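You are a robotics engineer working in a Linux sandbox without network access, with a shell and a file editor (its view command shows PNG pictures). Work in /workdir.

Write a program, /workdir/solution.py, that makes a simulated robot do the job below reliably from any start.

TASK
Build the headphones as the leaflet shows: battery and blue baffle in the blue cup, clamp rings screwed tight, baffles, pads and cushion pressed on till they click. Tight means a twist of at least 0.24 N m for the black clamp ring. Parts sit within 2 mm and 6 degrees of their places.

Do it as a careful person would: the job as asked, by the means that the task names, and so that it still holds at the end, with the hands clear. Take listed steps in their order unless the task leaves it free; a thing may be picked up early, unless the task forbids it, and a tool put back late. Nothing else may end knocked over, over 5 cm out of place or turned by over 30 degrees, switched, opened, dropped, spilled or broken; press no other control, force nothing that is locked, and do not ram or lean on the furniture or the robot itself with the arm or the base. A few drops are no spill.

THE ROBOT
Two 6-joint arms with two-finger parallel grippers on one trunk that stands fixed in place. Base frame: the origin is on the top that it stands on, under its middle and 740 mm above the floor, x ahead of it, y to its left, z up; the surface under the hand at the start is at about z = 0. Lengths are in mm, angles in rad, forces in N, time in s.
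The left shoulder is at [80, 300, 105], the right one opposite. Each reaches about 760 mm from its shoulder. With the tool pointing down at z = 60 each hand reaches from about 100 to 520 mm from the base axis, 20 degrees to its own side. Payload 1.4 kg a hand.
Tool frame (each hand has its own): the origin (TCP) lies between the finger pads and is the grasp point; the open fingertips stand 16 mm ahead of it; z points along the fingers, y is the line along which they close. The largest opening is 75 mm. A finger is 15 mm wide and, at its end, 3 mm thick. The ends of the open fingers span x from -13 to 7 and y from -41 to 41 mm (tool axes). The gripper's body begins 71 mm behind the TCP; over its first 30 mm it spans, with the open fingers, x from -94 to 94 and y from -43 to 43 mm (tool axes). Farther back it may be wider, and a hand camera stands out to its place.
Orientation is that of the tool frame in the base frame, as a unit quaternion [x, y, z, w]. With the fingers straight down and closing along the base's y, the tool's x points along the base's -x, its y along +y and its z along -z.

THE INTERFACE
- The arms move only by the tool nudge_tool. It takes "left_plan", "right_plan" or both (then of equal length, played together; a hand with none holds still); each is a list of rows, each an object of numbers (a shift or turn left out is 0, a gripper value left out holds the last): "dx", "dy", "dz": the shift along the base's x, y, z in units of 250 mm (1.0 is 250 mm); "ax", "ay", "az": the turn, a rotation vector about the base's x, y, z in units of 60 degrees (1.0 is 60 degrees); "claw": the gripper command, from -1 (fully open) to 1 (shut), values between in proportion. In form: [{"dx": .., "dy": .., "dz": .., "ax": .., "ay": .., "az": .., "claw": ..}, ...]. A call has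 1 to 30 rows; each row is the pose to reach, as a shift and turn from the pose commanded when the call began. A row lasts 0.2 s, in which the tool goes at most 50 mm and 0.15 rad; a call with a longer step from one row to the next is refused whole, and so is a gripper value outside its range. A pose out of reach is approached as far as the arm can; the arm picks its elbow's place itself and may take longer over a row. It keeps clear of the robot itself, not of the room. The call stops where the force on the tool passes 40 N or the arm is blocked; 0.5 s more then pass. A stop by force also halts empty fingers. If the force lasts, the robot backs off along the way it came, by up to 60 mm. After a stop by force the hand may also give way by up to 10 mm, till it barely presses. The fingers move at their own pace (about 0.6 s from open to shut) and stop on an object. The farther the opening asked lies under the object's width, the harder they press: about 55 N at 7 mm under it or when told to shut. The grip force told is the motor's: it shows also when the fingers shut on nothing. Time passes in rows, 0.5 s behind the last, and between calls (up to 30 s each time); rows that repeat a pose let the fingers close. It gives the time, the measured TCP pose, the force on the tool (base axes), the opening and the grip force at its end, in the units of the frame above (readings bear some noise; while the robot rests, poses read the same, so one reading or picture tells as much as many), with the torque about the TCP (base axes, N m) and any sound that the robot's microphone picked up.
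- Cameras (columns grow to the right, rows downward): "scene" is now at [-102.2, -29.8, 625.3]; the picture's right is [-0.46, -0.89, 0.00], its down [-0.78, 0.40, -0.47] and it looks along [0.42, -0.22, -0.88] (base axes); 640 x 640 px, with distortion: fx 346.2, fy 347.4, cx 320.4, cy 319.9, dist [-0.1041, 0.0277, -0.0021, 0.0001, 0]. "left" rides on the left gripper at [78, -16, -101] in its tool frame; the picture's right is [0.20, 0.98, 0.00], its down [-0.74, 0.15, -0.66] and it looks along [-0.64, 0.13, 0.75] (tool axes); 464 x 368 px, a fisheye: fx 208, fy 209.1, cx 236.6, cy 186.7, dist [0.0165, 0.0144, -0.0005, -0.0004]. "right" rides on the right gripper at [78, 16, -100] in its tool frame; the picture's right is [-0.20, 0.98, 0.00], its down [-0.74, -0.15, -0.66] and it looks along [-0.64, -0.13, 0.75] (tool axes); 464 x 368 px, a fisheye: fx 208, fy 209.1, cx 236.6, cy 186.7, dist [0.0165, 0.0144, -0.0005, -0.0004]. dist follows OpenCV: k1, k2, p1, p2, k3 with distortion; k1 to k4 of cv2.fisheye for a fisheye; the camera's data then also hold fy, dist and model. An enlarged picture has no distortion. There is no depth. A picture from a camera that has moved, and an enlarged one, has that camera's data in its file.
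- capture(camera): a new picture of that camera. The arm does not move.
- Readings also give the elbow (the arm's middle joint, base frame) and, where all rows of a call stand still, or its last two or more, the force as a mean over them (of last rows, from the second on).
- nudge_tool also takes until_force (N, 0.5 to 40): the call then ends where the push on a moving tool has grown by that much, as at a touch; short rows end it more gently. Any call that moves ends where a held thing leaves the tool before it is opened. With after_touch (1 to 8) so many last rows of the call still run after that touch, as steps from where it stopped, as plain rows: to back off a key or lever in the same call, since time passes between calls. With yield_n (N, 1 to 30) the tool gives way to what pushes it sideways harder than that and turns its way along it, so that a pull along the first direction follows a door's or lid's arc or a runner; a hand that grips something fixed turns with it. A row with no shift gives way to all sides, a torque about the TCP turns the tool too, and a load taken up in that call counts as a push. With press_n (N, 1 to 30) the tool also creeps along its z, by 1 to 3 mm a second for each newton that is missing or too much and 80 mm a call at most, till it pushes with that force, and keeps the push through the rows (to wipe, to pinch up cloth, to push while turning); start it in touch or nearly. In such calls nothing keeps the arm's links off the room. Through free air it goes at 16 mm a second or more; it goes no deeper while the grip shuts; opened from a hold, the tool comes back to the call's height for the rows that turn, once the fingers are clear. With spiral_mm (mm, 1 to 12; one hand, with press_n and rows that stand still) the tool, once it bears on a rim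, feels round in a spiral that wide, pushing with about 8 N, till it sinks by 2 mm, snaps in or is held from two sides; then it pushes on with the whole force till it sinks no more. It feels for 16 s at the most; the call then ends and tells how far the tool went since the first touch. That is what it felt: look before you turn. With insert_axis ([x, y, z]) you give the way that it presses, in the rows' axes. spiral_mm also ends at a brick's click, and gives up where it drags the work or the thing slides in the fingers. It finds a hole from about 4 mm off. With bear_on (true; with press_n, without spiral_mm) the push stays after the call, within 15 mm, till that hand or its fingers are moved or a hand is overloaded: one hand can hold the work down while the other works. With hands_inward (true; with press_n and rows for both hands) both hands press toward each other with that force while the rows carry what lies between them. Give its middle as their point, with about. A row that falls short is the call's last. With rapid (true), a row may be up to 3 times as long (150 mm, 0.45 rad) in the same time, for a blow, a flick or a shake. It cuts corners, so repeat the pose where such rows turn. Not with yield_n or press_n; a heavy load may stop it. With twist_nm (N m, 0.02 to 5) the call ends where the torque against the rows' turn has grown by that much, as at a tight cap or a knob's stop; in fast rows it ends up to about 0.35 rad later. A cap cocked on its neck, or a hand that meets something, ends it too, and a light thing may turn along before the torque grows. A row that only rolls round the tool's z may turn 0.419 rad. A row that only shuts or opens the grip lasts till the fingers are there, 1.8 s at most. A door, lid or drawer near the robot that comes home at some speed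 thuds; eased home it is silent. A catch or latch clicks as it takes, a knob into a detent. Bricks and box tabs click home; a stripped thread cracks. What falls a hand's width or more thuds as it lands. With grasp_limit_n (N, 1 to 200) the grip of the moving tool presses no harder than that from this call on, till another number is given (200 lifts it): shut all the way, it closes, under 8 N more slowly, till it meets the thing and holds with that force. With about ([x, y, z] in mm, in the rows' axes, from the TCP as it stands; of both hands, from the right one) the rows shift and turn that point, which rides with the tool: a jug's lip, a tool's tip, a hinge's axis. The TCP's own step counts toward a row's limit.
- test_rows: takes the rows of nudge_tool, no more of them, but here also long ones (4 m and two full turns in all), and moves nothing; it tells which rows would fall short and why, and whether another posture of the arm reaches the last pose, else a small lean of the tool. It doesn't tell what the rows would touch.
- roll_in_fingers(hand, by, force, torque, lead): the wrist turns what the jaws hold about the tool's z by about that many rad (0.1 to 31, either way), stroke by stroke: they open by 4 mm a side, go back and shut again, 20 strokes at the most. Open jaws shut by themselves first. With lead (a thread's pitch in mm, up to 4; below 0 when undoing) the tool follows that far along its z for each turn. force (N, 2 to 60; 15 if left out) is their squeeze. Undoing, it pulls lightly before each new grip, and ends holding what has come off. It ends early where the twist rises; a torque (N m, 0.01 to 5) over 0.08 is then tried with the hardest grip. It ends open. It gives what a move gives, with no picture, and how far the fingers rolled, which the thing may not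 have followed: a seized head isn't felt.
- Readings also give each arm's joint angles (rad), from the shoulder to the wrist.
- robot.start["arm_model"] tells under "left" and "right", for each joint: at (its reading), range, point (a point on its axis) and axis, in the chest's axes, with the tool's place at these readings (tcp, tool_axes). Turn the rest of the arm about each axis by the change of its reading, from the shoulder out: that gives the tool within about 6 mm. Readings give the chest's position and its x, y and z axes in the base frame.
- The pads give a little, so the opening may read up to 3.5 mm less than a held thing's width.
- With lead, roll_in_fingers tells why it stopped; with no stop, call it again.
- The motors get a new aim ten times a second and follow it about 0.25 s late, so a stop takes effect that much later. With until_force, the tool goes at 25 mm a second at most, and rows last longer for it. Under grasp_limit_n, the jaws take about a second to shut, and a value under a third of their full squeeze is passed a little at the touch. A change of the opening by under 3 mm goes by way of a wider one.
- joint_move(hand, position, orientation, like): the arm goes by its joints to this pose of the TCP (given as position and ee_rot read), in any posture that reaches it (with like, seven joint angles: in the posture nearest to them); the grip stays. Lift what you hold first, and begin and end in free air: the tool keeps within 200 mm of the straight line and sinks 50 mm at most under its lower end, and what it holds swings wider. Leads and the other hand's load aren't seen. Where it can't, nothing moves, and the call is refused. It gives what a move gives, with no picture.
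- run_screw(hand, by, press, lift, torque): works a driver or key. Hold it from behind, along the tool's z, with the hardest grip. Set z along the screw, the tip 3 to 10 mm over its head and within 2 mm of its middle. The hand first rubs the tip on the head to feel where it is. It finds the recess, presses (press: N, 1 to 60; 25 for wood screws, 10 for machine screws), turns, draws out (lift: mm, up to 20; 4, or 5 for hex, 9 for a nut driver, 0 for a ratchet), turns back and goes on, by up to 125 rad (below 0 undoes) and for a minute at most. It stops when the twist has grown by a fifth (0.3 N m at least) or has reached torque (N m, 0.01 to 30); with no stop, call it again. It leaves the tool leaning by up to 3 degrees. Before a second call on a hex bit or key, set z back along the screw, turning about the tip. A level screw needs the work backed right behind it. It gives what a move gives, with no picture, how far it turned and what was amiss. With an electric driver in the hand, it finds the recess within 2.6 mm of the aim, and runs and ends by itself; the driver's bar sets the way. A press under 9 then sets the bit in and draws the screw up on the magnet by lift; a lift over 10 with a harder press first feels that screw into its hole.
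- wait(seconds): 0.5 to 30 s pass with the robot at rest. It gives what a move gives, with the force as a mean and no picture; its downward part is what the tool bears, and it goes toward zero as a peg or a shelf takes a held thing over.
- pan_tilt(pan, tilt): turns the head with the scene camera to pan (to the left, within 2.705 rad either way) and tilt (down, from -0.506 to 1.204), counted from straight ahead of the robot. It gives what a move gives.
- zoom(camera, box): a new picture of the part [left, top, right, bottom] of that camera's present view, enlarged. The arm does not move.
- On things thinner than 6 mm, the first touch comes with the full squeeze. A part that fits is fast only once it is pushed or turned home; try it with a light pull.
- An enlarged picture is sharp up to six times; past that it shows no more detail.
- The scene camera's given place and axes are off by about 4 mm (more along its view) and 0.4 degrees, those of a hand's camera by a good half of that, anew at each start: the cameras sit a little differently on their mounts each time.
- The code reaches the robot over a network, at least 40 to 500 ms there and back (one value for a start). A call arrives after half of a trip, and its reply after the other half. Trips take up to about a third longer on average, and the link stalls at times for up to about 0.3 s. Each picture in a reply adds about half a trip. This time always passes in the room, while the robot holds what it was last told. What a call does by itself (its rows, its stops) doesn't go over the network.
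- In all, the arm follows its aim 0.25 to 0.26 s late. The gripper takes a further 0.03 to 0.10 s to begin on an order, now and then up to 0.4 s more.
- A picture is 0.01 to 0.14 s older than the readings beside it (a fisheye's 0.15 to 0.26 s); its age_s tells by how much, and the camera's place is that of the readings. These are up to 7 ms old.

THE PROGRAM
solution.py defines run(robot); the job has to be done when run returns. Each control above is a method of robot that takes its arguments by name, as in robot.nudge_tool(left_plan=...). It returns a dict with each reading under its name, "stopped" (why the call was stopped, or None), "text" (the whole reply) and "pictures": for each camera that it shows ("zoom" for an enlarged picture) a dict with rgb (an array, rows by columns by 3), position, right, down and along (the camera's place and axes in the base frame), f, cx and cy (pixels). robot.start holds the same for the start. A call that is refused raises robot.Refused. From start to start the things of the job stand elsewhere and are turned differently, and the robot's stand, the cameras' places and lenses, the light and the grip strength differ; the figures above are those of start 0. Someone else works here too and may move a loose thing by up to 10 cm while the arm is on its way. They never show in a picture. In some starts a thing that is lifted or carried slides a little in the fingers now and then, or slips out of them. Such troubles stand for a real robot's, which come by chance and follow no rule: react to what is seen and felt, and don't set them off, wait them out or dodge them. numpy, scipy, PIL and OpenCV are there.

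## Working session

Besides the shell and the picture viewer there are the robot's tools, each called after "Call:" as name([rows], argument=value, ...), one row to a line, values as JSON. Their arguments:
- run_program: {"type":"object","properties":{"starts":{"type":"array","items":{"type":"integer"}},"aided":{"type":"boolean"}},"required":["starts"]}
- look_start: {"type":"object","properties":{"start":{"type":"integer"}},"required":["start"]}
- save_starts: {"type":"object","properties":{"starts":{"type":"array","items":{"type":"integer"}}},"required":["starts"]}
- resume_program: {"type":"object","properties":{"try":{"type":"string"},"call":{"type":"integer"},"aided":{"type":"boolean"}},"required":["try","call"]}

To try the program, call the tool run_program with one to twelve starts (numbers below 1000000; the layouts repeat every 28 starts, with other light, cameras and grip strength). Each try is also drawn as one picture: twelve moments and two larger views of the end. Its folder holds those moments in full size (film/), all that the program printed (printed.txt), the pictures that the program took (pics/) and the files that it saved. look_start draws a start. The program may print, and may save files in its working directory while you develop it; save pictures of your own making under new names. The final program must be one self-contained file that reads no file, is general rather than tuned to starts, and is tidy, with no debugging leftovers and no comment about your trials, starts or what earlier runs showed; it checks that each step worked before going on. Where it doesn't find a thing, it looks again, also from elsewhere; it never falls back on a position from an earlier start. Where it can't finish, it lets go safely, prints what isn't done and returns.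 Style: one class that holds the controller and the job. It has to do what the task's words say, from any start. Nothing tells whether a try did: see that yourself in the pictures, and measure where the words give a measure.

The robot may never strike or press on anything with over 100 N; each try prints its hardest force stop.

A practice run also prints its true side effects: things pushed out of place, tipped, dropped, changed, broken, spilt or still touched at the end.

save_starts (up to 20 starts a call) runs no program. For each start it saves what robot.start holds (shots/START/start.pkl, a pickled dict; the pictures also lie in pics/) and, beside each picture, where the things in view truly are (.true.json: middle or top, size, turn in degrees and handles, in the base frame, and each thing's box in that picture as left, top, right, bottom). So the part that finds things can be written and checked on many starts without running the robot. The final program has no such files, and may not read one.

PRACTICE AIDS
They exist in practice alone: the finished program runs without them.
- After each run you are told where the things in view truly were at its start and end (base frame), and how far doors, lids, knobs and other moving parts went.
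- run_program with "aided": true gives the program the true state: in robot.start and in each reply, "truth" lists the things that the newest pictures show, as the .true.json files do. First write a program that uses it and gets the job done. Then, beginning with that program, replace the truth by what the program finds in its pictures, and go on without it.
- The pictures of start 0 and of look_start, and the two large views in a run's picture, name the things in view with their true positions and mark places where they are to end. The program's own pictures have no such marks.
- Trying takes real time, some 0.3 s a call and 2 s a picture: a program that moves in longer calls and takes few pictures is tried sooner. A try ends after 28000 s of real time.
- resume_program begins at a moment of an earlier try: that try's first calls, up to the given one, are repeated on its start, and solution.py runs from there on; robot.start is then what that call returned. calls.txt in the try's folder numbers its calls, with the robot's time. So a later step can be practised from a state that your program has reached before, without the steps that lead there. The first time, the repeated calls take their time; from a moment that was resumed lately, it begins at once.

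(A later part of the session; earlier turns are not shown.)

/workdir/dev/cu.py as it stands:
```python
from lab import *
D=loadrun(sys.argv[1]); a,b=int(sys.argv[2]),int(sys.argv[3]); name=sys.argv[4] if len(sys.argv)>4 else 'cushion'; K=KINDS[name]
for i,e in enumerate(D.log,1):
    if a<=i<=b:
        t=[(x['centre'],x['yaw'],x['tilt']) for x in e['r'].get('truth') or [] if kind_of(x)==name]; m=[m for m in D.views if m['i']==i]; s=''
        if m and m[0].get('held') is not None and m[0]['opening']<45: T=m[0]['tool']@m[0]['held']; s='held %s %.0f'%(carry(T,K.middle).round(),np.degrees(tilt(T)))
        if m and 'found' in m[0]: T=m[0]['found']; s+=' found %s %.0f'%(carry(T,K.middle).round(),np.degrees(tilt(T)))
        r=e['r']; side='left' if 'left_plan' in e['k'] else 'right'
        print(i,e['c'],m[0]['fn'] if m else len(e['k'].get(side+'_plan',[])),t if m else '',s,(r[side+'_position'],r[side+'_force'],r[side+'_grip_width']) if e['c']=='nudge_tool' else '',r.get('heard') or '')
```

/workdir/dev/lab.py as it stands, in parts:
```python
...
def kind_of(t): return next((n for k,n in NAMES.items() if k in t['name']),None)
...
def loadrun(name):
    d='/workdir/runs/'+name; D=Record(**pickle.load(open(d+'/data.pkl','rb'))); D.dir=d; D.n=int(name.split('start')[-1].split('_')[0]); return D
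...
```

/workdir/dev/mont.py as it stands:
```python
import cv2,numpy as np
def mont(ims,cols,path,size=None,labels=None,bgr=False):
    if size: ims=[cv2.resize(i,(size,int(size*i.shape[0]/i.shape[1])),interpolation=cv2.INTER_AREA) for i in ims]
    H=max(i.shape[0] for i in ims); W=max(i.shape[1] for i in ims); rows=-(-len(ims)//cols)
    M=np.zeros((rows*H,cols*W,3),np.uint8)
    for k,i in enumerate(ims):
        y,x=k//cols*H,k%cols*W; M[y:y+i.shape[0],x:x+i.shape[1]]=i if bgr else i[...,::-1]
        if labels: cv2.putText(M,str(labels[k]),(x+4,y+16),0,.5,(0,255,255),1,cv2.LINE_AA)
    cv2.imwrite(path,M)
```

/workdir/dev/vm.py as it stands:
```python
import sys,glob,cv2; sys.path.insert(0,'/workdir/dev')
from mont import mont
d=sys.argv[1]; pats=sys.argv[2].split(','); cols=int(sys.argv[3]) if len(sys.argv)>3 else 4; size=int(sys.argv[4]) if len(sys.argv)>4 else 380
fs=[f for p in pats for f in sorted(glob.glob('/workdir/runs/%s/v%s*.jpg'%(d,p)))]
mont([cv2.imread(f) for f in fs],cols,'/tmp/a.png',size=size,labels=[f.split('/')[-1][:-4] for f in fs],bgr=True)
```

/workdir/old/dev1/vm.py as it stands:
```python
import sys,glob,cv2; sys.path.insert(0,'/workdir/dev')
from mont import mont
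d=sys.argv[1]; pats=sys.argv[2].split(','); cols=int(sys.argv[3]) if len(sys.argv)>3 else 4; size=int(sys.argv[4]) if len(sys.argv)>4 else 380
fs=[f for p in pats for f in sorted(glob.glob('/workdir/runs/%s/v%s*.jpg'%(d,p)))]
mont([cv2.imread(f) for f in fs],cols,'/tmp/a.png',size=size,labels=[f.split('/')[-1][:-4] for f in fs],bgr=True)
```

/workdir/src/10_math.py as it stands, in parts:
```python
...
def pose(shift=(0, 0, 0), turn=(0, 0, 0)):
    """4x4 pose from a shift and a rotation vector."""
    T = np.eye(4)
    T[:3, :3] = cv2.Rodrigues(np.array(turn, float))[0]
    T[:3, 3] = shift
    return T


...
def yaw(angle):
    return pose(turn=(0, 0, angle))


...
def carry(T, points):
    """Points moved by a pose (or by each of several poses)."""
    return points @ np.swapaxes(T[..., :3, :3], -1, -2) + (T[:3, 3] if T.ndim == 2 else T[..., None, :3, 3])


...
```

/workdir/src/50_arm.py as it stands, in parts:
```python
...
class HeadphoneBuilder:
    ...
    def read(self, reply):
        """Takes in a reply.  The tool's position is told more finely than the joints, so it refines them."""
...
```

```bash
cd /workdir; grep -h "EXAMINE felt" runs/045_*/log.txt runs/043_*/log.txt | cut -c1-150; cat > dev/felt.py <<'E'
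from lab import *
import sys
for run in sys.argv[1:]:
    D=loadrun(run); prev={}
    for i,l in enumerate(D.log):
        T=l['r'].get('truth') or []; F=[t for t in T if t['name']=='headphone frame']
        if not F: continue
        Fp=pose(F[0]['centre'])@yaw(np.radians(F[0]['yaw']+90))
        for t in T:
            if kind_of(t)!='felt': continue
            p=carry(inv(Fp),np.array(t['centre'],float))
            for pl,at in ('blue',(-70,66)),('red',(-70,-66)):
                if norm(p[:2]-at)<8 and t['centre'][2]<30:
                    b=[u['centre'][:2] for u in T if kind_of(u) and 'baffle' in kind_of(u) and norm(np.array(u['centre'][:2])-t['centre'][:2])<8 and u['centre'][2]<41]
                    key=(tuple(t['centre']),tuple(F[0]['centre']),F[0]['yaw'],str(b))
                    if prev.get(pl)!=key: print(run,i,pl,(p[:2]-at).round(1),t['centre'],t['yaw'],'F',F[0]['centre'][:2],F[0]['yaw'],'baffle',b)
                    prev[pl]=key
E
cd dev; python3 felt.py 045_start174 045_start182
```

```text
[147 280] EXAMINE felt True 0.89 [ 0.   0.6  0.   0.  -0.   0. ] [([288.0, -300.0, 28.0], 0)]
[190 368] EXAMINE felt True 0.83 [-0.1 -0.9  0.  -0.  -0.  -0. ] [([288.0, -170.0, 28.0], 0)]
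[142 208] EXAMINE felt True 0.97 [ 0.2 -1.1  0.  -0.   0.   0. ] [([288.0, -2.0, 28.0], 0)]
[169 246] EXAMINE felt True 0.95 [-1.  -0.2  0.   0.   0.   0. ] [([286.0, 130.0, 28.0], 0)]
[150 247] EXAMINE felt True 0.88 [-1.   0.6  0.   0.   0.  -0. ] [([287.0, -201.0, 28.0], 0)]
[176 288] EXAMINE felt True 0.86 [ 0.2 -0.5  0.  -0.   0.  -0. ] [([288.0, -70.0, 28.0], 0)]
[190 374] EXAMINE felt True 0.92 [ 0.2  0.1  0.   0.  -0.  -0. ] [([288.0, -1.0, 28.0], 0)]
[218 419] EXAMINE felt True 0.82 [ 0.1  0.4  0.   0.  -0.  -0. ] [([288.0, 131.0, 28.0], 0)]
[164 244] EXAMINE felt True 0.93 [-0.2  0.2  0.  -0.  -0.  -0. ] [([288.0, -51.0, 28.0], 0)]
[192 284] EXAMINE felt True 0.90 [ 0.1 -0.4  0.   0.   0.   0. ] [([288.0, 80.0, 28.0], 0)]
[164 348] EXAMINE felt True 0.90 [ 0.1 -0.4  0.   0.  -0.  -0. ] [([288.0, -102.0, 28.0], 0)]
[258 549] EXAMINE felt True 0.89 [0.2 0.8 0.  0.  0.  0. ] [([288.0, 32.0, 28.0], 0)]
[169 331] EXAMINE felt True 0.88 [ 0.6 -0.3  0.  -0.  -0.   0. ] [([289.0, -101.0, 28.0], 0)]
[197 379] EXAMINE felt True 0.83 [-0.6  0.1  0.   0.   0.   0. ] [([287.0, 31.0, 28.0], 0)]
[182 364] EXAMINE felt True 0.89 [ 0.3  0.4  0.   0.  -0.   0. ] [([288.0, 99.0, 28.0], 0)]
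[207 406] EXAMINE felt True 0.89 [ 0.1 -0.4  0.   0.  -0.  -0. ] [([288.0, 231.0, 28.0], 0)]
[149 288] EXAMINE felt True 0.94 [ 0.2  0.1  0.   0.  -0.   0. ] [([288.0, -302.0, 28.0], 0)]
[196 359] EXAMINE felt True 0.86 [-0.5 -0.3  0.   0.  -0.   0. ] [([287.0, -170.0, 28.0], 0)]
[163 243] EXAMINE felt True 0.93 [-1.  -0.5  0.  -0.  -0.  -0. ] [([287.0, -2.0, 28.0], 0)]
[192 291] EXAMINE felt True 0.92 [-0.2  0.4  0.  -0.   0.   0. ] [([288.0, 131.0, 28.0], 0)]
[227 452] EXAMINE felt True 0.89 [-0.3 -0.2  0.  -0.   0.   0. ] [([288.0, -1.0, 28.0], 0)]
[260 513] EXAMINE felt True 0.84 [-0.8 -0.4  0.  -0.   0.   0. ] [([287.0, 130.0, 28.0], 0)]
[193 344] EXAMINE felt False 0.89 [-2.1 -0.1  0.   0.  -0.   0. ] [([285.0, -1.0, 28.0], 0)]
[197 348] EXAMINE felt False 0.83 [-2.  -0.2  0.   0.  -0.  -0. ] [([285.0, -1.0, 28.0], 0)]
[221 385] EXAMINE felt True 0.83 [-0.  -0.3  0.   0.  -0.  -0. ] [([287.0, -2.0, 28.0], 0)]
[254 444] EXAMINE felt True 0.95 [ 0.7  0.7  0.  -0.   0.   0. ] [([288.0, 131.0, 28.0], 0)]
[191 404] EXAMINE felt True 0.94 [-0.4  0.9  0.  -0.  -0.  -0. ] [([237.0, 0.0, 28.0], 0)]
[246 523] EXAMINE felt True 0.87 [-0.  -0.8  0.   0.   0.  -0. ] [([238.0, 130.0, 28.0], 0)]
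[142 290] EXAMINE felt True 0.90 [-0.6  0.2  0.   0.   0.  -0. ] [([237.0, 149.0, 28.0], 0)]
[173 350] EXAMINE felt True 0.86 [-0.1  0.2  0.   0.   0.   0. ] [([237.0, 281.0, 28.0], 0)]
[163 282] EXAMINE felt True 0.97 [-1.  -0.7  0.  -0.   0.  -0. ] [([287.0, 98.0, 28.0], 0)]
[210 347] EXAMINE felt True 0.88 [ 0.1  0.4  0.   0.   0.  -0. ] [([288.0, 231.0, 28.0], 0)]
[142 251] EXAMINE felt True 0.96 [-0.6 -0.6  0.   0.  -0.   0. ] [([287.0, -102.0, 28.0], 0)]
[174 312] EXAMINE felt True 0.82 [-0.9  0.6  0.   0.   0.  -0. ] [([287.0, 32.0, 28.0], 0)]
[236 429] EXAMINE felt True 0.98 [-0.7 -0.1  0.   0.   0.  -0. ] [([287.0, -301.0, 28.0], 0)]
[284 500] EXAMINE felt True 0.90 [ 0.1 -0.2  0.   0.   0.   0. ] [([288.0, -169.0, 28.0], 0)]
[158 257] EXAMINE felt True 0.90 [ 0.8  0.1  0.   0.  -0.  -0. ] [([289.0, -1.0, 28.0], 0)]
[183 293] EXAMINE felt False 0.80 [-0.2 -0.6  1.3  0.3  0.8 -0. ] [([288.0, 131.0, 28.0], 0)]
[187 296] EXAMINE felt True 0.85 [ 0.5 -0.6  0.   0.  -0.   0. ] [([288.0, 131.0, 28.0], 0)]
[154 292] EXAMINE felt True 0.97 [-0.3 -0.4  0.  -0.   0.  -0. ] [([287.0, -101.0, 28.0], 0)]
[185 346] EXAMINE felt True 0.80 [ 0.5  0.1  0.  -0.   0.   0. ] [([288.0, 31.0, 28.0], 0)]
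[136 261] EXAMINE felt True 0.97 [ 0.8  0.5  0.   0.   0.  -0. ] [([289.0, 0.0, 28.0], 0)]
[199 363] EXAMINE felt True 0.95 [-0.7 -0.1  0.  -0.   0.   0. ] [([287.0, 131.0, 28.0], 0)]
[212 439] EXAMINE felt True 0.97 [-0.8  0.4  0.  -0.   0.   0. ] [([287.0, 99.0, 28.0], 0)]
[243 497] EXAMINE felt True 0.98 [-0.4  0.1  0.  -0.   0.  -0. ] [([287.0, 231.0, 28.0], 0)]
[157 286] EXAMINE felt True 0.95 [-0.  1.  0.  0.  0. -0.] [([288.0, 100.0, 28.0], 0)]
[184 328] EXAMINE felt True 0.93 [-1.   0.2  0.  -0.   0.  -0. ] [([287.0, 231.0, 28.0], 0)]
[133 234] EXAMINE felt True 0.97 [-0.5  0.5  0.  -0.   0.   0. ] [([288.0, 100.0, 28.0], 0)]
[160 276] EXAMINE felt True 0.80 [ 1. -0.  0.  0. -0. -0.] [([289.0, 232.0, 28.0], 0)]
045_start174 152 red [-1. -1.] [287.0, -52.0, 28.0] -50.0 F [358.0, 15.0] -90.0 baffle []
045_start174 156 red [-1.  0.] [287.0, -51.0, 28.0] -50.0 F [358.0, 15.0] -90.0 baffle []
045_start174 157 red [0. 0.] [288.0, -51.0, 28.0] -50.0 F [358.0, 15.0] -90.0 baffle []
045_start174 185 blue [ 0. -1.] [288.0, 80.0, 28.0] 160.0 F [358.0, 15.0] -90.0 baffle []
045_start174 210 blue [0. 0.] [288.0, 81.0, 28.0] 161.0 F [358.0, 15.0] -90.0 baffle []
045_start174 213 blue [ 0. -1.] [288.0, 80.0, 28.0] 160.0 F [358.0, 15.0] -90.0 baffle [[288.0, 81.0]]
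045_start174 241 red [0. 0.] [288.0, -51.0, 28.0] -50.0 F [358.0, 15.0] -90.0 baffle [[288.0, -51.0]]
045_start174 410 blue [0. 0.] [287.0, 79.0, 28.0] 160.0 F [357.0, 13.0] -90.0 baffle [[286.0, 79.0]]
045_start174 410 red [-1.  0.] [286.0, -53.0, 28.0] -51.0 F [357.0, 13.0] -90.0 baffle []
045_start174 411 red [-1.  0.] [286.0, -53.0, 28.0] -51.0 F [357.0, 13.0] -90.0 baffle [[287.0, -52.0]]
045_start174 413 red [-1.  0.] [286.0, -53.0, 28.0] -51.0 F [357.0, 13.0] -90.0 baffle []
045_start174 426 blue [ 0. -1.] [286.0, 78.0, 28.0] 160.0 F [356.0, 13.0] -90.0 baffle [[286.0, 79.0]]
045_start174 426 red [-1.  0.] [285.0, -53.0, 28.0] -52.0 F [356.0, 13.0] -90.0 baffle []
045_start174 427 red [-1.  0.] [285.0, -53.0, 28.0] -52.0 F [356.0, 13.0] -90.0 baffle [[286.0, -52.0]]
045_start174 428 blue [1. 0.] [287.0, 79.0, 28.0] 160.0 F [356.0, 13.0] -90.0 baffle [[286.0, 79.0]]
045_start174 428 red [-1.  0.] [285.0, -53.0, 28.0] -52.0 F [356.0, 13.0] -90.0 baffle [[286.0, -53.0]]
045_start174 436 blue [ 1. -1.] [287.0, 78.0, 28.0] 160.0 F [356.0, 13.0] -90.0 baffle [[286.0, 79.0]]
045_start174 438 blue [ 1. -1.] [287.0, 78.0, 28.0] 160.0 F [356.0, 13.0] -90.0 baffle [[287.0, 79.0]]
045_start174 446 blue [1. 0.] [287.0, 79.0, 28.0] 160.0 F [356.0, 13.0] -90.0 baffle [[287.0, 79.0]]
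045_start174 456 red [-1.  1.] [285.0, -52.0, 28.0] -52.0 F [356.0, 13.0] -90.0 baffle [[286.0, -53.0]]
045_start174 458 blue [1. 0.] [287.0, 79.0, 28.0] 160.0 F [356.0, 13.0] -90.0 baffle [[287.0, 80.0]]
045_start174 458 red [-1.  1.] [285.0, -52.0, 28.0] -52.0 F [356.0, 13.0] -90.0 baffle [[286.0, -52.0]]
045_start174 459 blue [1. 0.] [287.0, 79.0, 28.0] 160.0 F [356.0, 13.0] -90.0 baffle [[287.0, 79.0]]
045_start174 459 red [-1.  1.] [285.0, -52.0, 28.0] -52.0 F [356.0, 13.0] -90.0 baffle [[286.0, -53.0]]
045_start174 466 blue [ 0. -1.] [287.0, 78.0, 28.0] 160.0 F [357.0, 13.0] -90.0 baffle [[287.0, 79.0]]
045_start174 466 red [-2.  0.] [285.0, -53.0, 28.0] -52.0 F [357.0, 13.0] -90.0 baffle [[286.0, -53.0]]
045_start174 468 blue [0. 0.] [287.0, 79.0, 28.0] 160.0 F [357.0, 13.0] -90.0 baffle [[287.0, 79.0]]
045_start174 470 blue [-1.1 -1.2] [287.0, 79.0, 28.0] 160.0 F [357.0, 13.0] -91.0 baffle [[287.0, 79.0]]
045_start174 470 red [-0.8 -1.2] [285.0, -53.0, 28.0] -52.0 F [357.0, 13.0] -91.0 baffle [[286.0, -53.0]]
045_start174 474 blue [1. 0.] [288.0, 79.0, 28.0] 160.0 F [357.0, 13.0] -90.0 baffle [[288.0, 80.0]]
045_start174 474 red [-2.  0.] [285.0, -53.0, 28.0] -52.0 F [357.0, 13.0] -90.0 baffle [[286.0, -52.0]]
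045_start174 476 blue [-1. -2.] [286.0, 78.0, 28.0] 161.0 F [357.0, 14.0] -90.0 baffle [[286.0, 79.0]]
045_start174 476 red [-1. -1.] [286.0, -53.0, 28.0] -51.0 F [357.0, 14.0] -90.0 baffle [[287.0, -53.0]]
045_start174 486 blue [-0.1 -2.2] [288.0, 78.0, 28.0] 160.0 F [357.0, 13.0] -91.0 baffle [[288.0, 79.0]]
045_start174 486 red [ 0.2 -1.2] [286.0, -53.0, 28.0] -52.0 F [357.0, 13.0] -91.0 baffle [[287.0, -53.0]]
045_start174 494 blue [-0.1 -1.2] [288.0, 78.0, 28.0] 160.0 F [357.0, 12.0] -91.0 baffle [[288.0, 79.0]]
045_start174 494 red [-0.9 -0.2] [285.0, -53.0, 28.0] -52.0 F [357.0, 12.0] -91.0 baffle [[286.0, -53.0]]
045_start174 496 blue [-0.9 -1.8] [286.0, 78.0, 28.0] 162.0 F [358.0, 15.0] -89.0 baffle [[286.0, 80.0]]
045_start174 496 red [-1.2 -0.8] [288.0, -53.0, 28.0] -50.0 F [358.0, 15.0] -89.0 baffle [[289.0, -52.0]]
045_start174 504 blue [ 0.1 -1.8] [286.0, 78.0, 28.0] 162.0 F [357.0, 15.0] -89.0 baffle [[286.0, 79.0]]
045_start174 504 red [-0.2 -0.8] [288.0, -53.0, 28.0] -51.0 F [357.0, 15.0] -89.0 baffle [[289.0, -52.0]]
045_start174 506 blue [ 0.2 -0.5] [286.0, 79.0, 28.0] 162.0 F [358.0, 16.0] -88.0 baffle [[286.0, 80.0]]
045_start174 506 red [-1.4 -0.5] [289.0, -53.0, 28.0] -50.0 F [358.0, 16.0] -88.0 baffle [[290.0, -52.0]]
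045_start174 507 blue [-0.9 -1.8] [286.0, 78.0, 28.0] 162.0 F [358.0, 15.0] -89.0 baffle [[286.0, 80.0]]
045_start174 507 red [-0.2 -0.8] [289.0, -53.0, 28.0] -50.0 F [358.0, 15.0] -89.0 baffle [[289.0, -52.0]]
045_start174 535 blue [ 0.1 -1.8] [287.0, 79.0, 28.0] 162.0 F [358.0, 16.0] -89.0 baffle [[287.0, 80.0]]
045_start174 535 red [-0.2 -0.8] [289.0, -52.0, 28.0] -50.0 F [358.0, 16.0] -89.0 baffle [[289.0, -52.0]]
045_start174 550 blue [ 0.1 -1.8] [287.0, 79.0, 28.0] 162.0 F [358.0, 16.0] -89.0 baffle [[287.0, 81.0]]
045_start174 550 red [-0.2 -0.8] [289.0, -52.0, 28.0] -50.0 F [358.0, 16.0] -89.0 baffle [[289.0, -51.0]]
045_start174 552 red [-1.2 -0.8] [288.0, -52.0, 28.0] -50.0 F [358.0, 16.0] -89.0 baffle [[289.0, -51.0]]
045_start174 558 blue [ 0.1 -1.8] [287.0, 79.0, 28.0] 162.0 F [358.0, 16.0] -89.0 baffle [[287.0, 80.0]]
045_start174 558 red [-0.2 -0.8] [289.0, -52.0, 28.0] -51.0 F [358.0, 16.0] -89.0 baffle [[289.0, -52.0]]
045_start174 560 red [-1.2 -0.8] [288.0, -52.0, 28.0] -51.0 F [358.0, 16.0] -89.0 baffle [[289.0, -52.0]]
045_start174 576 blue [ 0.1 -1.8] [287.0, 79.0, 28.0] 162.0 F [358.0, 16.0] -89.0 baffle [[287.0, 81.0]]
045_start174 576 red [-1.2 -0.8] [288.0, -52.0, 28.0] -51.0 F [358.0, 16.0] -89.0 baffle [[289.0, -51.0]]
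045_start174 585 blue [ 0.1 -0.8] [287.0, 80.0, 28.0] 162.0 F [358.0, 16.0] -89.0 baffle [[287.0, 81.0]]
045_start174 586 blue [ 0. -2.] [287.0, 79.0, 28.0] 161.0 F [357.0, 15.0] -90.0 baffle [[287.0, 81.0]]
045_start174 586 red [ 0. -1.] [287.0, -52.0, 28.0] -51.0 F [357.0, 15.0] -90.0 baffle [[287.0, -51.0]]
045_start174 594 blue [ 0. -2.] [287.0, 79.0, 28.0] 161.0 F [357.0, 15.0] -90.0 baffle [[286.0, 80.0]]
045_start174 594 red [ 0. -1.] [287.0, -52.0, 28.0] -51.0 F [357.0, 15.0] -90.0 baffle [[287.0, -52.0]]
045_start174 602 blue [ 1. -1.] [287.0, 79.0, 28.0] 161.0 F [356.0, 14.0] -90.0 baffle [[286.0, 81.0]]
045_start174 602 red [0. 0.] [286.0, -52.0, 28.0] -52.0 F [356.0, 14.0] -90.0 baffle [[286.0, -51.0]]
045_start174 612 blue [-1. -2.] [286.0, 78.0, 28.0] 161.0 F [357.0, 14.0] -90.0 baffle [[286.0, 80.0]]
045_start174 612 red [ 0. -1.] [287.0, -53.0, 28.0] -51.0 F [357.0, 14.0] -90.0 baffle [[287.0, -52.0]]
045_start174 620 blue [ 0. -2.] [287.0, 78.0, 28.0] 161.0 F [357.0, 14.0] -90.0 baffle [[287.0, 79.0]]
045_start174 620 red [ 0. -2.] [287.0, -54.0, 28.0] -51.0 F [357.0, 14.0] -90.0 baffle [[288.0, -53.0]]
045_start174 621 red [ 0. -2.] [287.0, -54.0, 28.0] -51.0 F [357.0, 14.0] -90.0 baffle [[287.0, -53.0]]
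045_start174 622 blue [ 1. -1.] [287.0, 78.0, 28.0] 161.0 F [356.0, 13.0] -90.0 baffle [[287.0, 79.0]]
045_start174 622 red [ 0. -1.] [286.0, -54.0, 28.0] -52.0 F [356.0, 13.0] -90.0 baffle [[286.0, -53.0]]
045_start174 630 blue [ 1. -1.] [287.0, 78.0, 28.0] 161.0 F [356.0, 13.0] -90.0 baffle [[287.0, 80.0]]
045_start174 630 red [0. 0.] [286.0, -53.0, 28.0] -52.0 F [356.0, 13.0] -90.0 baffle [[286.0, -52.0]]
045_start174 632 blue [ 0.1 -1.8] [286.0, 77.0, 28.0] 162.0 F [357.0, 14.0] -89.0 baffle [[286.0, 79.0]]
045_start174 632 red [-1.2 -0.8] [287.0, -54.0, 28.0] -51.0 F [357.0, 14.0] -89.0 baffle [[288.0, -53.0]]
045_start174 634 red [-1.2 -0.8] [287.0, -54.0, 28.0] -51.0 F [357.0, 14.0] -89.0 baffle [[287.0, -53.0]]
045_start174 639 blue [ 0.1 -0.8] [286.0, 78.0, 28.0] 162.0 F [357.0, 14.0] -89.0 baffle [[286.0, 80.0]]
045_start174 639 red [-1.2 -0.8] [287.0, -54.0, 28.0] -51.0 F [357.0, 14.0] -89.0 baffle [[287.0, -52.0]]
045_start174 641 blue [-1. -3.] [286.0, 77.0, 28.0] 162.0 F [357.0, 14.0] -90.0 baffle [[286.0, 79.0]]
045_start174 641 red [ 0. -2.] [287.0, -54.0, 28.0] -51.0 F [357.0, 14.0] -90.0 baffle [[287.0, -53.0]]
045_start182 181 red [ 0. -1.] [288.0, -2.0, 29.0] 106.0 F [358.0, 65.0] -90.0 baffle []
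045_start182 182 red [ 0. -2.] [288.0, -3.0, 28.0] 106.0 F [358.0, 65.0] -90.0 baffle []
045_start182 185 red [0. 0.] [288.0, -1.0, 29.0] 106.0 F [358.0, 65.0] -90.0 baffle []
045_start182 186 red [ 0. -1.] [288.0, -2.0, 28.0] 106.0 F [358.0, 65.0] -90.0 baffle []
045_start182 189 red [-3.  0.] [285.0, -1.0, 28.0] 107.0 F [358.0, 65.0] -90.0 baffle []
045_start182 204 red [-2.  0.] [285.0, -2.0, 28.0] 106.0 F [357.0, 64.0] -90.0 baffle []
045_start182 213 red [0. 0.] [287.0, -2.0, 28.0] -164.0 F [357.0, 64.0] -90.0 baffle []
045_start182 242 blue [ 0. -1.] [287.0, 129.0, 29.0] -84.0 F [357.0, 64.0] -90.0 baffle []
045_start182 243 blue [ 0. -1.] [287.0, 129.0, 28.0] -84.0 F [357.0, 64.0] -90.0 baffle []
045_start182 246 blue [0. 1.] [287.0, 131.0, 29.0] -84.0 F [357.0, 64.0] -90.0 baffle []
045_start182 247 blue [1. 1.] [288.0, 131.0, 28.0] -84.0 F [357.0, 64.0] -90.0 baffle []
045_start182 267 blue [2. 1.] [289.0, 131.0, 28.0] -84.0 F [357.0, 64.0] -90.0 baffle []
045_start182 314 blue [1. 1.] [288.0, 131.0, 28.0] -84.0 F [357.0, 64.0] -90.0 baffle []
045_start182 315 blue [0. 1.] [288.0, 131.0, 28.0] -84.0 F [358.0, 64.0] -90.0 baffle []
045_start182 315 red [-1.  0.] [287.0, -2.0, 28.0] -164.0 F [358.0, 64.0] -90.0 baffle []
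045_start182 316 red [-1.  0.] [287.0, -2.0, 29.0] -164.0 F [358.0, 64.0] -90.0 baffle []
045_start182 317 blue [0. 0.] [288.0, 131.0, 29.0] -84.0 F [358.0, 65.0] -90.0 baffle []
045_start182 318 blue [0. 1.] [288.0, 132.0, 29.0] -84.0 F [358.0, 65.0] -90.0 baffle []
045_start182 319 blue [1. 1.] [290.0, 131.0, 28.0] -84.0 F [359.0, 64.0] -90.0 baffle [[289.0, 131.0]]
045_start182 319 red [-1.  0.] [288.0, -2.0, 28.0] -164.0 F [359.0, 64.0] -90.0 baffle []
045_start182 344 blue [-0.2 -0.2] [290.0, 131.0, 28.0] -84.0 F [359.0, 64.0] -91.0 baffle [[289.0, 131.0]]
045_start182 344 red [ 0.2 -1.2] [288.0, -2.0, 28.0] -164.0 F [359.0, 64.0] -91.0 baffle []
045_start182 346 blue [-1.2 -0.2] [289.0, 131.0, 29.0] -84.0 F [359.0, 64.0] -91.0 baffle []
045_start182 346 red [ 0.2 -1.2] [288.0, -2.0, 28.0] -164.0 F [359.0, 64.0] -91.0 baffle [[288.0, -2.0]]
045_start182 348 blue [-0.2 -0.2] [290.0, 131.0, 28.0] -84.0 F [359.0, 64.0] -91.0 baffle [[289.0, 130.0]]
045_start182 403 blue [1. 1.] [290.0, 131.0, 28.0] -84.0 F [359.0, 64.0] -90.0 baffle [[289.0, 130.0]]
045_start182 403 red [-1.  0.] [288.0, -2.0, 28.0] -164.0 F [359.0, 64.0] -90.0 baffle [[288.0, -2.0]]
045_start182 480 red [ 1.2 -1.2] [288.0, -2.0, 28.0] -164.0 F [358.0, 64.0] -91.0 baffle [[287.0, -1.0]]
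045_start182 514 red [ 0.1 -0.2] [287.0, -2.0, 28.0] -164.0 F [358.0, 63.0] -91.0 baffle [[287.0, -2.0]]
045_start182 523 red [ 0.1 -0.2] [287.0, -2.0, 28.0] -164.0 F [358.0, 63.0] -91.0 baffle [[287.0, -1.0]]
045_start182 533 red [ 0.1 -0.2] [287.0, -2.0, 28.0] -165.0 F [358.0, 63.0] -91.0 baffle [[286.0, -2.0]]
045_start182 536 red [ 0.2 -1.2] [287.0, -3.0, 28.0] -165.0 F [358.0, 63.0] -91.0 baffle [[287.0, -2.0]]
045_start182 542 red [ 0.2 -1.2] [287.0, -3.0, 28.0] -165.0 F [358.0, 63.0] -91.0 baffle [[286.0, -2.0]]
045_start182 544 red [ 0.8 -0.8] [290.0, -2.0, 28.0] -162.0 F [358.0, 66.0] -89.0 baffle [[289.0, -2.0]]
045_start182 547 red [ 0.8 -0.8] [289.0, -2.0, 28.0] -162.0 F [357.0, 66.0] -89.0 baffle [[289.0, -2.0]]
045_start182 552 red [-0.2 -0.8] [288.0, -3.0, 28.0] -163.0 F [357.0, 65.0] -89.0 baffle [[288.0, -2.0]]
045_start182 554 red [ 0.8 -1.8] [290.0, -3.0, 28.0] -162.0 F [358.0, 66.0] -89.0 baffle [[289.0, -2.0]]
045_start182 555 red [-0.2 -1.8] [289.0, -3.0, 28.0] -162.0 F [358.0, 66.0] -89.0 baffle [[289.0, -2.0]]
045_start182 556 red [-0.2 -0.8] [289.0, -3.0, 28.0] -162.0 F [358.0, 65.0] -89.0 baffle [[289.0, -2.0]]
045_start182 585 red [ 0.8 -0.8] [289.0, -3.0, 28.0] -162.0 F [357.0, 65.0] -89.0 baffle [[289.0, -2.0]]
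045_start182 599 red [ 1.8 -0.8] [290.0, -3.0, 28.0] -162.0 F [357.0, 65.0] -89.0 baffle [[289.0, -2.0]]
045_start182 600 red [ 0.8 -0.8] [290.0, -3.0, 28.0] -162.0 F [358.0, 65.0] -89.0 baffle [[289.0, -2.0]]
045_start182 601 red [ 0.8 -1.8] [290.0, -4.0, 28.0] -162.0 F [358.0, 65.0] -89.0 baffle [[289.0, -2.0]]
045_start182 602 red [ 1.8 -1.8] [290.0, -4.0, 28.0] -162.0 F [357.0, 65.0] -89.0 baffle [[289.0, -2.0]]
045_start182 603 red [ 0.8 -1.8] [290.0, -4.0, 28.0] -162.0 F [358.0, 65.0] -89.0 baffle [[289.0, -2.0]]
045_start182 611 red [ 0.8 -0.8] [289.0, -3.0, 28.0] -163.0 F [357.0, 65.0] -89.0 baffle [[288.0, -2.0]]
045_start182 619 red [-0.2 -0.8] [289.0, -3.0, 28.0] -163.0 F [358.0, 65.0] -89.0 baffle [[288.0, -2.0]]
045_start182 628 red [ 1. -2.] [289.0, -3.0, 28.0] -163.0 F [358.0, 65.0] -90.0 baffle [[288.0, -2.0]]
045_start182 629 red [ 2. -2.] [289.0, -3.0, 28.0] -163.0 F [357.0, 65.0] -90.0 baffle [[288.0, -2.0]]
045_start182 630 red [ 1. -2.] [289.0, -3.0, 28.0] -163.0 F [358.0, 65.0] -90.0 baffle [[288.0, -2.0]]
045_start182 634 red [ 2. -2.] [289.0, -3.0, 28.0] -163.0 F [357.0, 65.0] -90.0 baffle [[288.0, -2.0]]
045_start182 636 red [ 2. -1.] [289.0, -3.0, 28.0] -163.0 F [357.0, 64.0] -90.0 baffle [[288.0, -2.0]]
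045_start182 646 red [ 0.6 -1.6] [291.0, -4.0, 28.0] -162.0 F [358.0, 66.0] -88.0 baffle [[290.0, -2.0]]
045_start182 652 red [ 0.6 -0.6] [291.0, -3.0, 28.0] -162.0 F [358.0, 66.0] -88.0 baffle [[290.0, -2.0]]
045_start182 654 red [ 1. -2.] [288.0, -4.0, 28.0] -163.0 F [357.0, 64.0] -90.0 baffle [[287.0, -3.0]]
045_start182 712 red [ 2.1 -0.2] [289.0, -2.0, 28.0] -163.0 F [358.0, 63.0] -91.0 baffle [[287.0, -2.0]]
045_start182 781 red [ 2.2 -1.2] [289.0, -3.0, 28.0] -163.0 F [358.0, 63.0] -91.0 baffle [[287.0, -2.0]]
045_start182 783 red [ 2.1 -0.2] [289.0, -2.0, 28.0] -164.0 F [358.0, 63.0] -91.0 baffle [[287.0, -2.0]]
```

```bash
cd /workdir; for r in runs/045_*; do echo -n "$r: "; grep -E "STEP|heard" $r/log.txt | sed -E "s/.*STEP (assemble )?([a-z]+ ?[a-z]*).*/|\2/; s/.*heard': '([^']*)'.*/<\1>/" | tr '\n' ' ' | sed -E 's/\|[a-z ]+ (\|)/\1/g; s/\|[a-z ]+ (\|)/\1/g; s/\|[a-z ]+ (\|)/\1/g'; echo; done; for r in runs/045_*; do echo -n "$r "; grep "stroke 0.35" $r/log.txt | awk '{printf "%s dq%s T%s  ", $5,$7,$10}'; echo; done; dev/st 045_start181 'cushion' 200 200 | grep -v " fix" | tail -42
```

```text
runs/045_start168: |blue baffle <snap> |red baffle <snap> |ring red <pop> |screw red <snap> |screw blue <pop> <snap> |pad blue <snap> |pad red <snap> |cushion band <snap> <pop> <snap> |withdraw cpu 
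runs/045_start170: |blue baffle <snap> |red baffle <snap> |screw blue |pad blue <snap> <pop> <snap> |pad red <snap> |cushion band <snap> |withdraw cpu 
runs/045_start171: |blue baffle <snap> |red baffle <snap> |screw blue |pad blue <snap> |pad red <snap> |cushion band <snap> |withdraw cpu 
runs/045_start172: |blue baffle <snap> |red baffle <snap> |screw red <pop> <snap> |ring blue <pop> |screw blue <snap> |pad blue <snap> |pad red <snap> |cushion band <snap> |withdraw cpu 
runs/045_start174: |blue baffle <snap> |red baffle <snap> |ring red <pop> |screw red <snap> |ring blue <pop> |screw blue <snap> |pad blue <snap> |pad red <snap> |cushion band <snap> |withdraw cpu 
runs/045_start175: |blue baffle <snap> |red baffle <snap> |screw blue |pad blue <snap> |pad red <snap> |cushion band <snap> |withdraw cpu 
runs/045_start176: |blue baffle <snap> |red baffle <snap> |screw blue |pad blue <snap> |pad red <snap> |cushion band <snap> |withdraw cpu 
runs/045_start178: |blue baffle <snap> |red baffle <snap> |screw blue |pad blue <snap> |pad red <snap> |cushion band <snap> <pop> <snap> |withdraw cpu 
runs/045_start179: |blue baffle <snap> |red baffle <snap> |screw blue |pad blue <snap> |pad red <snap> |cushion band <snap> <pop> <snap> |withdraw cpu 
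runs/045_start180: |blue baffle <snap> |red baffle <snap> |screw blue <pop> <snap> |pad blue <snap> |pad red <snap> |cushion band <snap> <pop> <snap> |withdraw cpu 
runs/045_start181: |blue baffle <snap> |red baffle <snap> |screw blue |pad blue <snap> |pad red <snap> |cushion band <snap> |withdraw cpu 
runs/045_start182: |blue baffle <snap> |red baffle <snap> |ring blue <pop> |screw blue <snap> |pad blue <snap> |pad red <snap> |cushion band <snap> |withdraw cpu 
runs/045_start168 False dq0.68 T0.19]  True dq0.21 T-0.11]  True dq0.18 T-0.02]  
runs/045_start170 True dq0.41 T0.05]  True dq-0.17 T-0.02]  
runs/045_start171 True dq0.22 T0.0]  True dq0.47 T-0.06]  
runs/045_start172 True dq0.22 T-0.05]  True dq-0.02 T-0.02]  
runs/045_start174 False dq0.72 T0.18]  True dq0.15 T-0.06]  False dq-0.71 T0.2]  False dq-0.71 T0.17]  True dq-0.23 T-0.08]  
runs/045_start175 False dq0.70 T0.27]  True dq0.25 T-0.04]  True dq-0.23 T-0.01]  
runs/045_start176 True dq0.19 T0.03]  True dq-0.18 T-0.04]  
runs/045_start178 True dq-0.15 T0.0]  True dq-0.03 T-0.05]  
runs/045_start179 False dq0.68 T0.21]  False dq0.68 T0.23]  True dq0.03 T-0.02]  True dq0.26 T-0.06]  
runs/045_start180 True dq0.26 T-0.03]  False dq-0.69 T0.18]  True dq-0.03 T-0.06]  
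runs/045_start181 False dq-0.72 T0.22]  True dq-0.04 T-0.04]  True dq-0.56 T-0.05]  
runs/045_start182 True dq0.03 T-0.02]  True dq-0.31 T-0.07]  
[812 1540] SLID [-0.3 1.8 0.2 -9.5 0.6 4.8]
[812 1540] off 0.11 [-4.7 -1.3 33.7 -0.4 6.7 -8.6]
[815 1545] off 0.71 [-0.9 -0.3 29.2 -0 -0.4 -1.8]
[826 1570] off 0.67 [-2.2 -5.5 20.6 0.4 -2.6 -2 ]
[836 1600] ! nudge_tool stopped in row 3 (left hand): the arm was blocked; the commanded pose is now the measured one {'stops so far': 1}
[836 1600] SETBACK the left arm stopped short: stopped in row 3 (left hand): the arm was blocked; the commanded pose is now the measured one ['insert', 'press', 'follow', 'follow']
[837 1602] ! nudge_tool None {'stops so far': 1}
[838 1603] ! joint_move None {'stops so far': 1}
[840 1606] ! nudge_tool None {'stops so far': 1}
[842 1609] ! nudge_tool None {'stops so far': 1}
[843 1610] ! nudge_tool None {'stops so far': 1}
[844 1611] ! nudge_tool None {'stops so far': 1}
[845 1612] ! nudge_tool None {'stops so far': 1}
[846 1615] ! nudge_tool None {'stops so far': 1}
[847 1616] ! nudge_tool None {'stops so far': 1}
[849 1622] ! nudge_tool None {'stops so far': 1}
[852 1625] ! nudge_tool None {'stops so far': 1}
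[854 1629] ! nudge_tool None {'stops so far': 1}
[855 1629] see cushion left 0.84 [5.3 0.6 -3.4 1 0.7 -0.1] tilt 0 dz 0.7
[855 1629] option left cost 3.3 pick 0.6 pitch 0.20 at [444 252 28.] stop None
[856 1632] ! nudge_tool None {'stops so far': 1}
[857 1632] see cushion left 0.78 [-0.4 0.7 0.2 0 -0 0.1] tilt 0 dz 0.2
[858 1635] ! nudge_tool None {'stops so far': 1}
[859 1636] ! nudge_tool None {'stops so far': 1}
[860 1638] ! nudge_tool None {'stops so far': 1}
[861 1639] ! nudge_tool None {'stops so far': 1}
[862 1639] held 0.83 [-1.2 -0 0.1 2.3 0.6 -1.5] 19.3
[864 1643] ! nudge_tool None {'stops so far': 1}
[866 1643] off 0.84 [-2.4 0.3 36.2 -0.3 -0.4 -0.2]
[867 1646] ! nudge_tool None {'stops so far': 1}
[869 1646] off 0.79 [-1 -0.5 26.6 -0.1 0.1 0 ]
[870 1648] ! nudge_tool None {'stops so far': 1}
[871 1650] ! nudge_tool None {'stops so far': 1}
[872 1651] ! nudge_tool None {'stops so far': 1}
[873 1658] ! nudge_tool None {'stops so far': 1}
[874 1661] ! nudge_tool None {'heard': 'snap', 'stops so far': 1}
[875 1662] ! nudge_tool None {'stops so far': 1}
[876 1664] ! nudge_tool None {'stops so far': 1}
[877 1666] ! nudge_tool None {'stops so far': 1}
[878 1667] ! nudge_tool None {'stops so far': 1}
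[879 1669] ! nudge_tool None {'stops so far': 1}
[880 1670] ! joint_move None {'stops so far': 1}
```

```bash
cd /workdir; dev/st 045_start181 'cushion' 200 200 | head -32; PYTHONPATH=$PYTHONPATH:dev python3 dev/cu.py 045_start181 806 838 cushion | cut -c1-200; ls runs/045_start181/v8[0-3]*; PYTHONPATH=$PYTHONPATH:dev python3 dev/vm.py 045_start181 808,812,815,826 4 400
```

```text
[740 1392] STEP assemble cushion band cpu 165
[744 1400] see cushion right 0.71 [-2.9 -5.2 -4.3 -2.2 1.3 -0.3] tilt 2 dz -4.9
[744 1400] option right cost 1.0 pick 0.3 pitch 0.00 at [443 -293 29.] stop [427 -102 12.]
[746 1404] see cushion right 0.70 [-0.2 1 -4.3 -0.4 0.2 0.2] tilt 2 dz -4.5
[752 1412] held 0.83 [-1.1 0 0.1 -4.5 -0.2 0.8] 19.9
[770 1452] see cushion left 0.87 [4.1 -1.1 4.5 0.6 -0.2 -0.4] tilt 0 dz 2.1
[777 1471] see cushion right 0.74 [-5.8 1.8 -4.9 -0 0.1 0.3] tilt 0 dz -4.8
[777 1471] option right cost 0.7 pick 0.7 pitch 0.00 at [419 -110 28.] stop [322 -160 12.]
[779 1474] see cushion right 0.73 [-0.1 0.3 -4.4 -0 0 -0.2] tilt 0 dz -4.4
[784 1480] held 0.59 [-2.2 0.8 0.3 -0.8 0.8 -3.5] 19.3
[800 1516] see cushion left 0.71 [-0.6 -1.5 3.6 -3.9 0.3 1.5] tilt 4 dz 0.5
[800 1516] option left cost 8.9 pick 5.6 pitch 0.40 at [323 -170 28.] stop None
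[802 1519] see cushion left 0.81 [1.5 -0.9 0.1 -3.6 1.9 -0.3] tilt 8 dz -0.1
[807 1527] held 0.17 [0 0 0 0 -0 -0.] 20.2
[812 1540] SLID [-0.3 1.8 0.2 -9.5 0.6 4.8]
[812 1540] off 0.11 [-4.7 -1.3 33.7 -0.4 6.7 -8.6]
[815 1545] off 0.71 [-0.9 -0.3 29.2 -0 -0.4 -1.8]
[826 1570] fix c band False 0.43 15 [0 0 0.] 0.0 F [1 3.1 1.8]
[826 1570] off 0.67 [-2.2 -5.5 20.6 0.4 -2.6 -2 ]
[836 1600] ! nudge_tool stopped in row 3 (left hand): the arm was blocked; the commanded pose is now the measured one {'stops so far': 1}
[836 1600] SETBACK the left arm stopped short: stopped in row 3 (left hand): the arm was blocked; the commanded pose is now the measured one ['insert', 'press', 'follow', 'follow']
[837 1602] ! nudge_tool None {'stops so far': 1}
[838 1603] ! joint_move None {'stops so far': 1}
[840 1606] ! nudge_tool None {'stops so far': 1}
[842 1609] ! nudge_tool None {'stops so far': 1}
[843 1610] ! nudge_tool None {'stops so far': 1}
[844 1611] ! nudge_tool None {'stops so far': 1}
[845 1612] ! nudge_tool None {'stops so far': 1}
[846 1615] ! nudge_tool None {'stops so far': 1}
[847 1616] ! nudge_tool None {'stops so far': 1}
[849 1622] ! nudge_tool None {'stops so far': 1}
[852 1625] ! nudge_tool None {'stops so far': 1}
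806 nudge_tool 5   ([309.3, -174.5, 68.8], [0.0, 1.7, -2.5], 20.2) 
807 zoom lift [([318.0, -173.0, 47.0], -6.0, 6)] held [ 325. -169.   47.] 7 found [ 325. -169.   47.] 7  
808 test_rows 21    
809 nudge_tool 30   ([372.4, -14.6, 109.3], [5.5, -5.0, 2.3], 20.2) 
810 nudge_tool 28   ([467.6, 70.8, 88.6], [0.8, -0.5, 1.8], 20.2) 
811 capture watch [([463.0, 69.0, 63.0], -96.0, 3)] held [466.  76.  61.] 0  
812 zoom watch [([463.0, 69.0, 63.0], -96.0, 3)] held [465.  75.  61.] 0  
813 nudge_tool 15   ([465.1, 70.3, 85.1], [3.4, -0.6, 2.7], 20.2) 
814 capture watch [([465.0, 70.0, 58.0], -89.0, 9)] held [467.  76.  57.] 0  
815 zoom watch [([465.0, 70.0, 58.0], -89.0, 9)] held [467.  76.  56.] 0  
816 nudge_tool 4   ([463.8, 70.0, 85.3], [0.9, 0.0, 0.0], 20.2) 
817 nudge_tool 7   ([464.2, 69.6, 84.6], [0.7, 1.2, 4.9], 20.2) 
818 nudge_tool 8   ([465.9, 70.3, 85.1], [-3.9, 0.5, 1.9], 20.2) 
819 nudge_tool 30   ([466.9, 67.8, 85.0], [-1.6, 1.5, 5.3], 20.1) 
820 nudge_tool 24   ([469.0, 64.2, 85.3], [-0.8, 2.6, 11.7], 20.1) 
821 nudge_tool 3   ([468.4, 64.5, 84.5], [0.4, -0.1, 8.9], 20.1) 
822 nudge_tool 3   ([467.6, 67.4, 82.7], [1.6, -2.4, 14.5], 20.1) 
823 nudge_tool 3   ([465.4, 67.1, 78.5], [-0.2, -1.8, 19.5], 20.1) 
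824 nudge_tool 3   ([463.2, 68.1, 75.6], [1.7, -4.2, 22.2], 20.1) 
825 capture watch [([468.0, 62.0, 59.0], -90.0, 13)] held [466.  75.  47.] 3  
826 zoom watch [([468.0, 62.0, 59.0], -90.0, 13)] held [466.  73.  48.] 3  
827 nudge_tool 11   ([468.5, 71.3, 85.8], [-4.2, -0.3, 0.2], 20.2) 
828 nudge_tool 6   ([468.4, 74.2, 85.9], [-1.3, -0.5, 0.1], 20.2) 
829 nudge_tool 8   ([468.4, 74.1, 85.5], [1.5, 0.2, 5.4], 20.1) 
830 nudge_tool 9   ([469.8, 74.2, 85.2], [-3.1, -0.5, 1.8], 20.1) 
831 nudge_tool 30   ([470.7, 71.7, 86.2], [1.8, -0.1, 6.9], 20.1) 
832 nudge_tool 26   ([472.9, 68.9, 86.5], [-4.7, 1.7, 9.2], 20.2) 
833 nudge_tool 3   ([472.8, 70.2, 86.1], [0.0, -0.6, 8.9], 20.2) 
834 nudge_tool 3   ([470.3, 70.1, 83.8], [2.2, -1.1, 14.7], 20.2) 
835 nudge_tool 3   ([469.8, 71.4, 80.8], [0.4, -0.8, 17.5], 20.2) 
836 nudge_tool 3   ([472.2, 65.8, 88.3], [0.0, -0.4, 3.1], 20.2) 
837 nudge_tool 5   ([452.4, 77.2, 108.7], [0.4, -0.6, -2.6], 20.2) 
838 joint_move 0    
runs/045_start181/v800_see.jpg
runs/045_start181/v802_see.jpg
runs/045_start181/v807_held.jpg
runs/045_start181/v811_fix.jpg
runs/045_start181/v812_sight.jpg
runs/045_start181/v814_fix.jpg
runs/045_start181/v815_sight.jpg
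runs/045_start181/v825_fix.jpg
runs/045_start181/v826_sight.jpg
```

View /tmp/a.png

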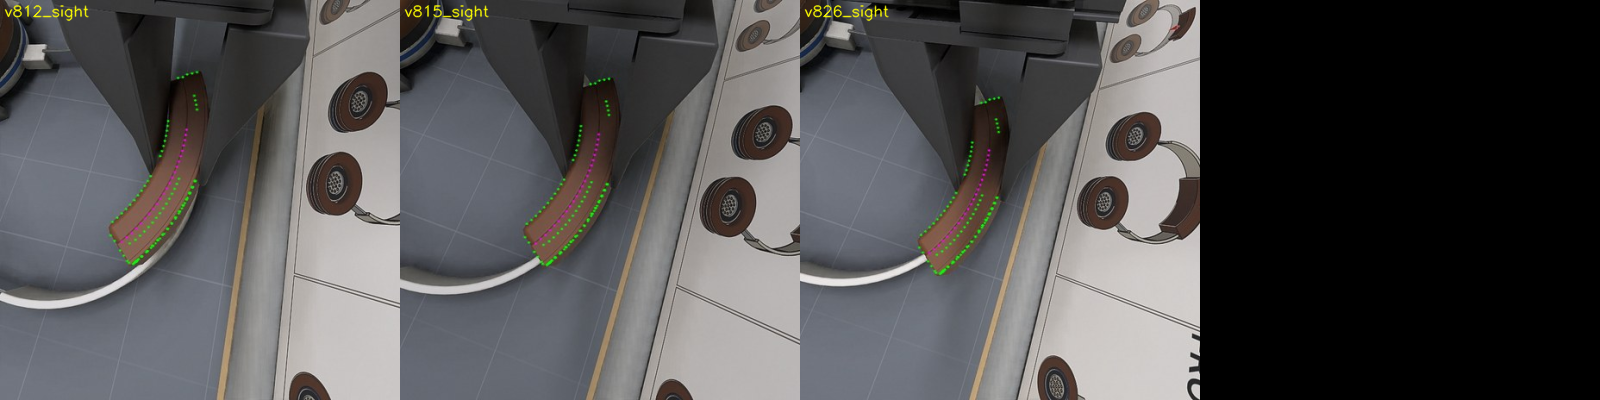

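```bash
cd /workdir; cat src/*.py > /tmp/all.py; awk 'length>120 {print FILENAME": "FNR": "length": "$0}' src/*.py; python3 - <<'E'
import ast,re,collections
s=open('/tmp/all.py').read(); t=ast.parse(s)
defs=set()
for n in ast.walk(t):
    if isinstance(n,(ast.FunctionDef,ast.ClassDef)): defs.add(n.name)
for n in t.body:
    if isinstance(n,ast.Assign):
        for x in ast.walk(n.targets[0]):
            if isinstance(x,ast.Name): defs.add(x.id)
use=collections.Counter()
for n in ast.walk(t):
    if isinstance(n,ast.Name) and isinstance(n.ctx,ast.Load): use[n.id]+=1
    if isinstance(n,ast.Attribute): use[n.attr]+=1
print('unused',[d for d in defs if not use[d]])
for f in ast.walk(t):
    if isinstance(f,ast.FunctionDef):
        st={x.id for x in ast.walk(f) if isinstance(x,ast.Name) and isinstance(x.ctx,ast.Store)}|{a.arg for a in f.args.args}
        ld={x.id for x in ast.walk(f) if isinstance(x,ast.Name) and isinstance(x.ctx,ast.Load)}
        u=st-ld-{'_','self'}
        if u: print(f.name,u)
kw={k.arg for n in ast.walk(t) if isinstance(n,ast.Call) and getattr(n.func,'id','')=='Record' for k in n.keywords}
print('unused fields',[k for k in kw if k and not use[k]])
E
grep -nE "#.*(run|trial|start [0-9]|layout|earlier)" src/*.py; python3 --version
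```

```text
src/30_vision.py: 167: 123:     guesses = [T for T in guesses if kind.symmetry < ROUND or unit(view.pose[:3, 3] - T[:3, 3]) @ T[:3, 2] > .3] or guesses
src/30_vision.py: 182: 122:             best = max(best, fit(view, kind.model, start, prior, (3.9, 3, 2, 1.5), mean=T), key=lambda found: found.score)
src/50_arm.py: 177: 121:         angles, radii = np.arange(len(heights)) * 2 * pi / 5, np.interp(heights - bottom, (1, 3, 3.5, 5), (0, 1, 1, 2.2))
src/60_plan.py: 175: 124:         arm's base by pull mm and away from the arm's side of the room by aside mm, and the hand's ends swing by roll mm."""
src/60_plan.py: 276: 121:             costs = self.strain(arm, pose((0, 0, -20)) @ poses, 75, rise=20) + norm(poses[:, :3, 3] - point, axis=1) / 40
src/90_job.py: 13: 121:         return max(parts, key=lambda part: (self.place_at(middle(part)) == place, middle(part)[1] * PLACES[place][1, 3]))
unused ['__init__', 'run']
unused fields []
Python 3.13.15
```

```bash
cd /workdir; ls runs/045_start181 | grep -v "^v[0-9]"; sed -n '1,4p;480,490p' runs/045_start181/calls.txt | cut -c1-260; grep -ciE "snap|torque grew" runs/045_start181/calls.txt; ls runs/045_start181/pics | sed -n '100,110p'; ls runs/045_start181/film
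```

```text
calls.txt
ck
data.pkl
film
film.png
log.txt
pics
printed.txt
solution.py
1 0.9 s joint_move
2 1.9 s joint_move
3 3.2 s pan_tilt
4 3.5 s capture
480 893.9 s zoom
481 896.6 s nudge_tool
482 896.8 s zoom
483 899.8 s nudge_tool
484 900.9 s nudge_tool
485 902.0 s nudge_tool
486 903.6 s nudge_tool
487 905.4 s nudge_tool
488 905.6 s zoom
489 906.1 s test_rows
490 910.1 s nudge_tool
0
130_zoom.png
131_zoom.json
131_zoom.png
132_zoom.json
132_zoom.png
133_zoom.json
133_zoom.png
134_zoom.json
134_zoom.png
135_zoom.json
135_zoom.png
00_0s.png
01_49s.png
02_98s.png
03_159s.png
04_255s.png
05_397s.png
06_608s.png
07_792s.png
08_981s.png
09_1150s.png
10_1420s.png
11_1682s.png
```

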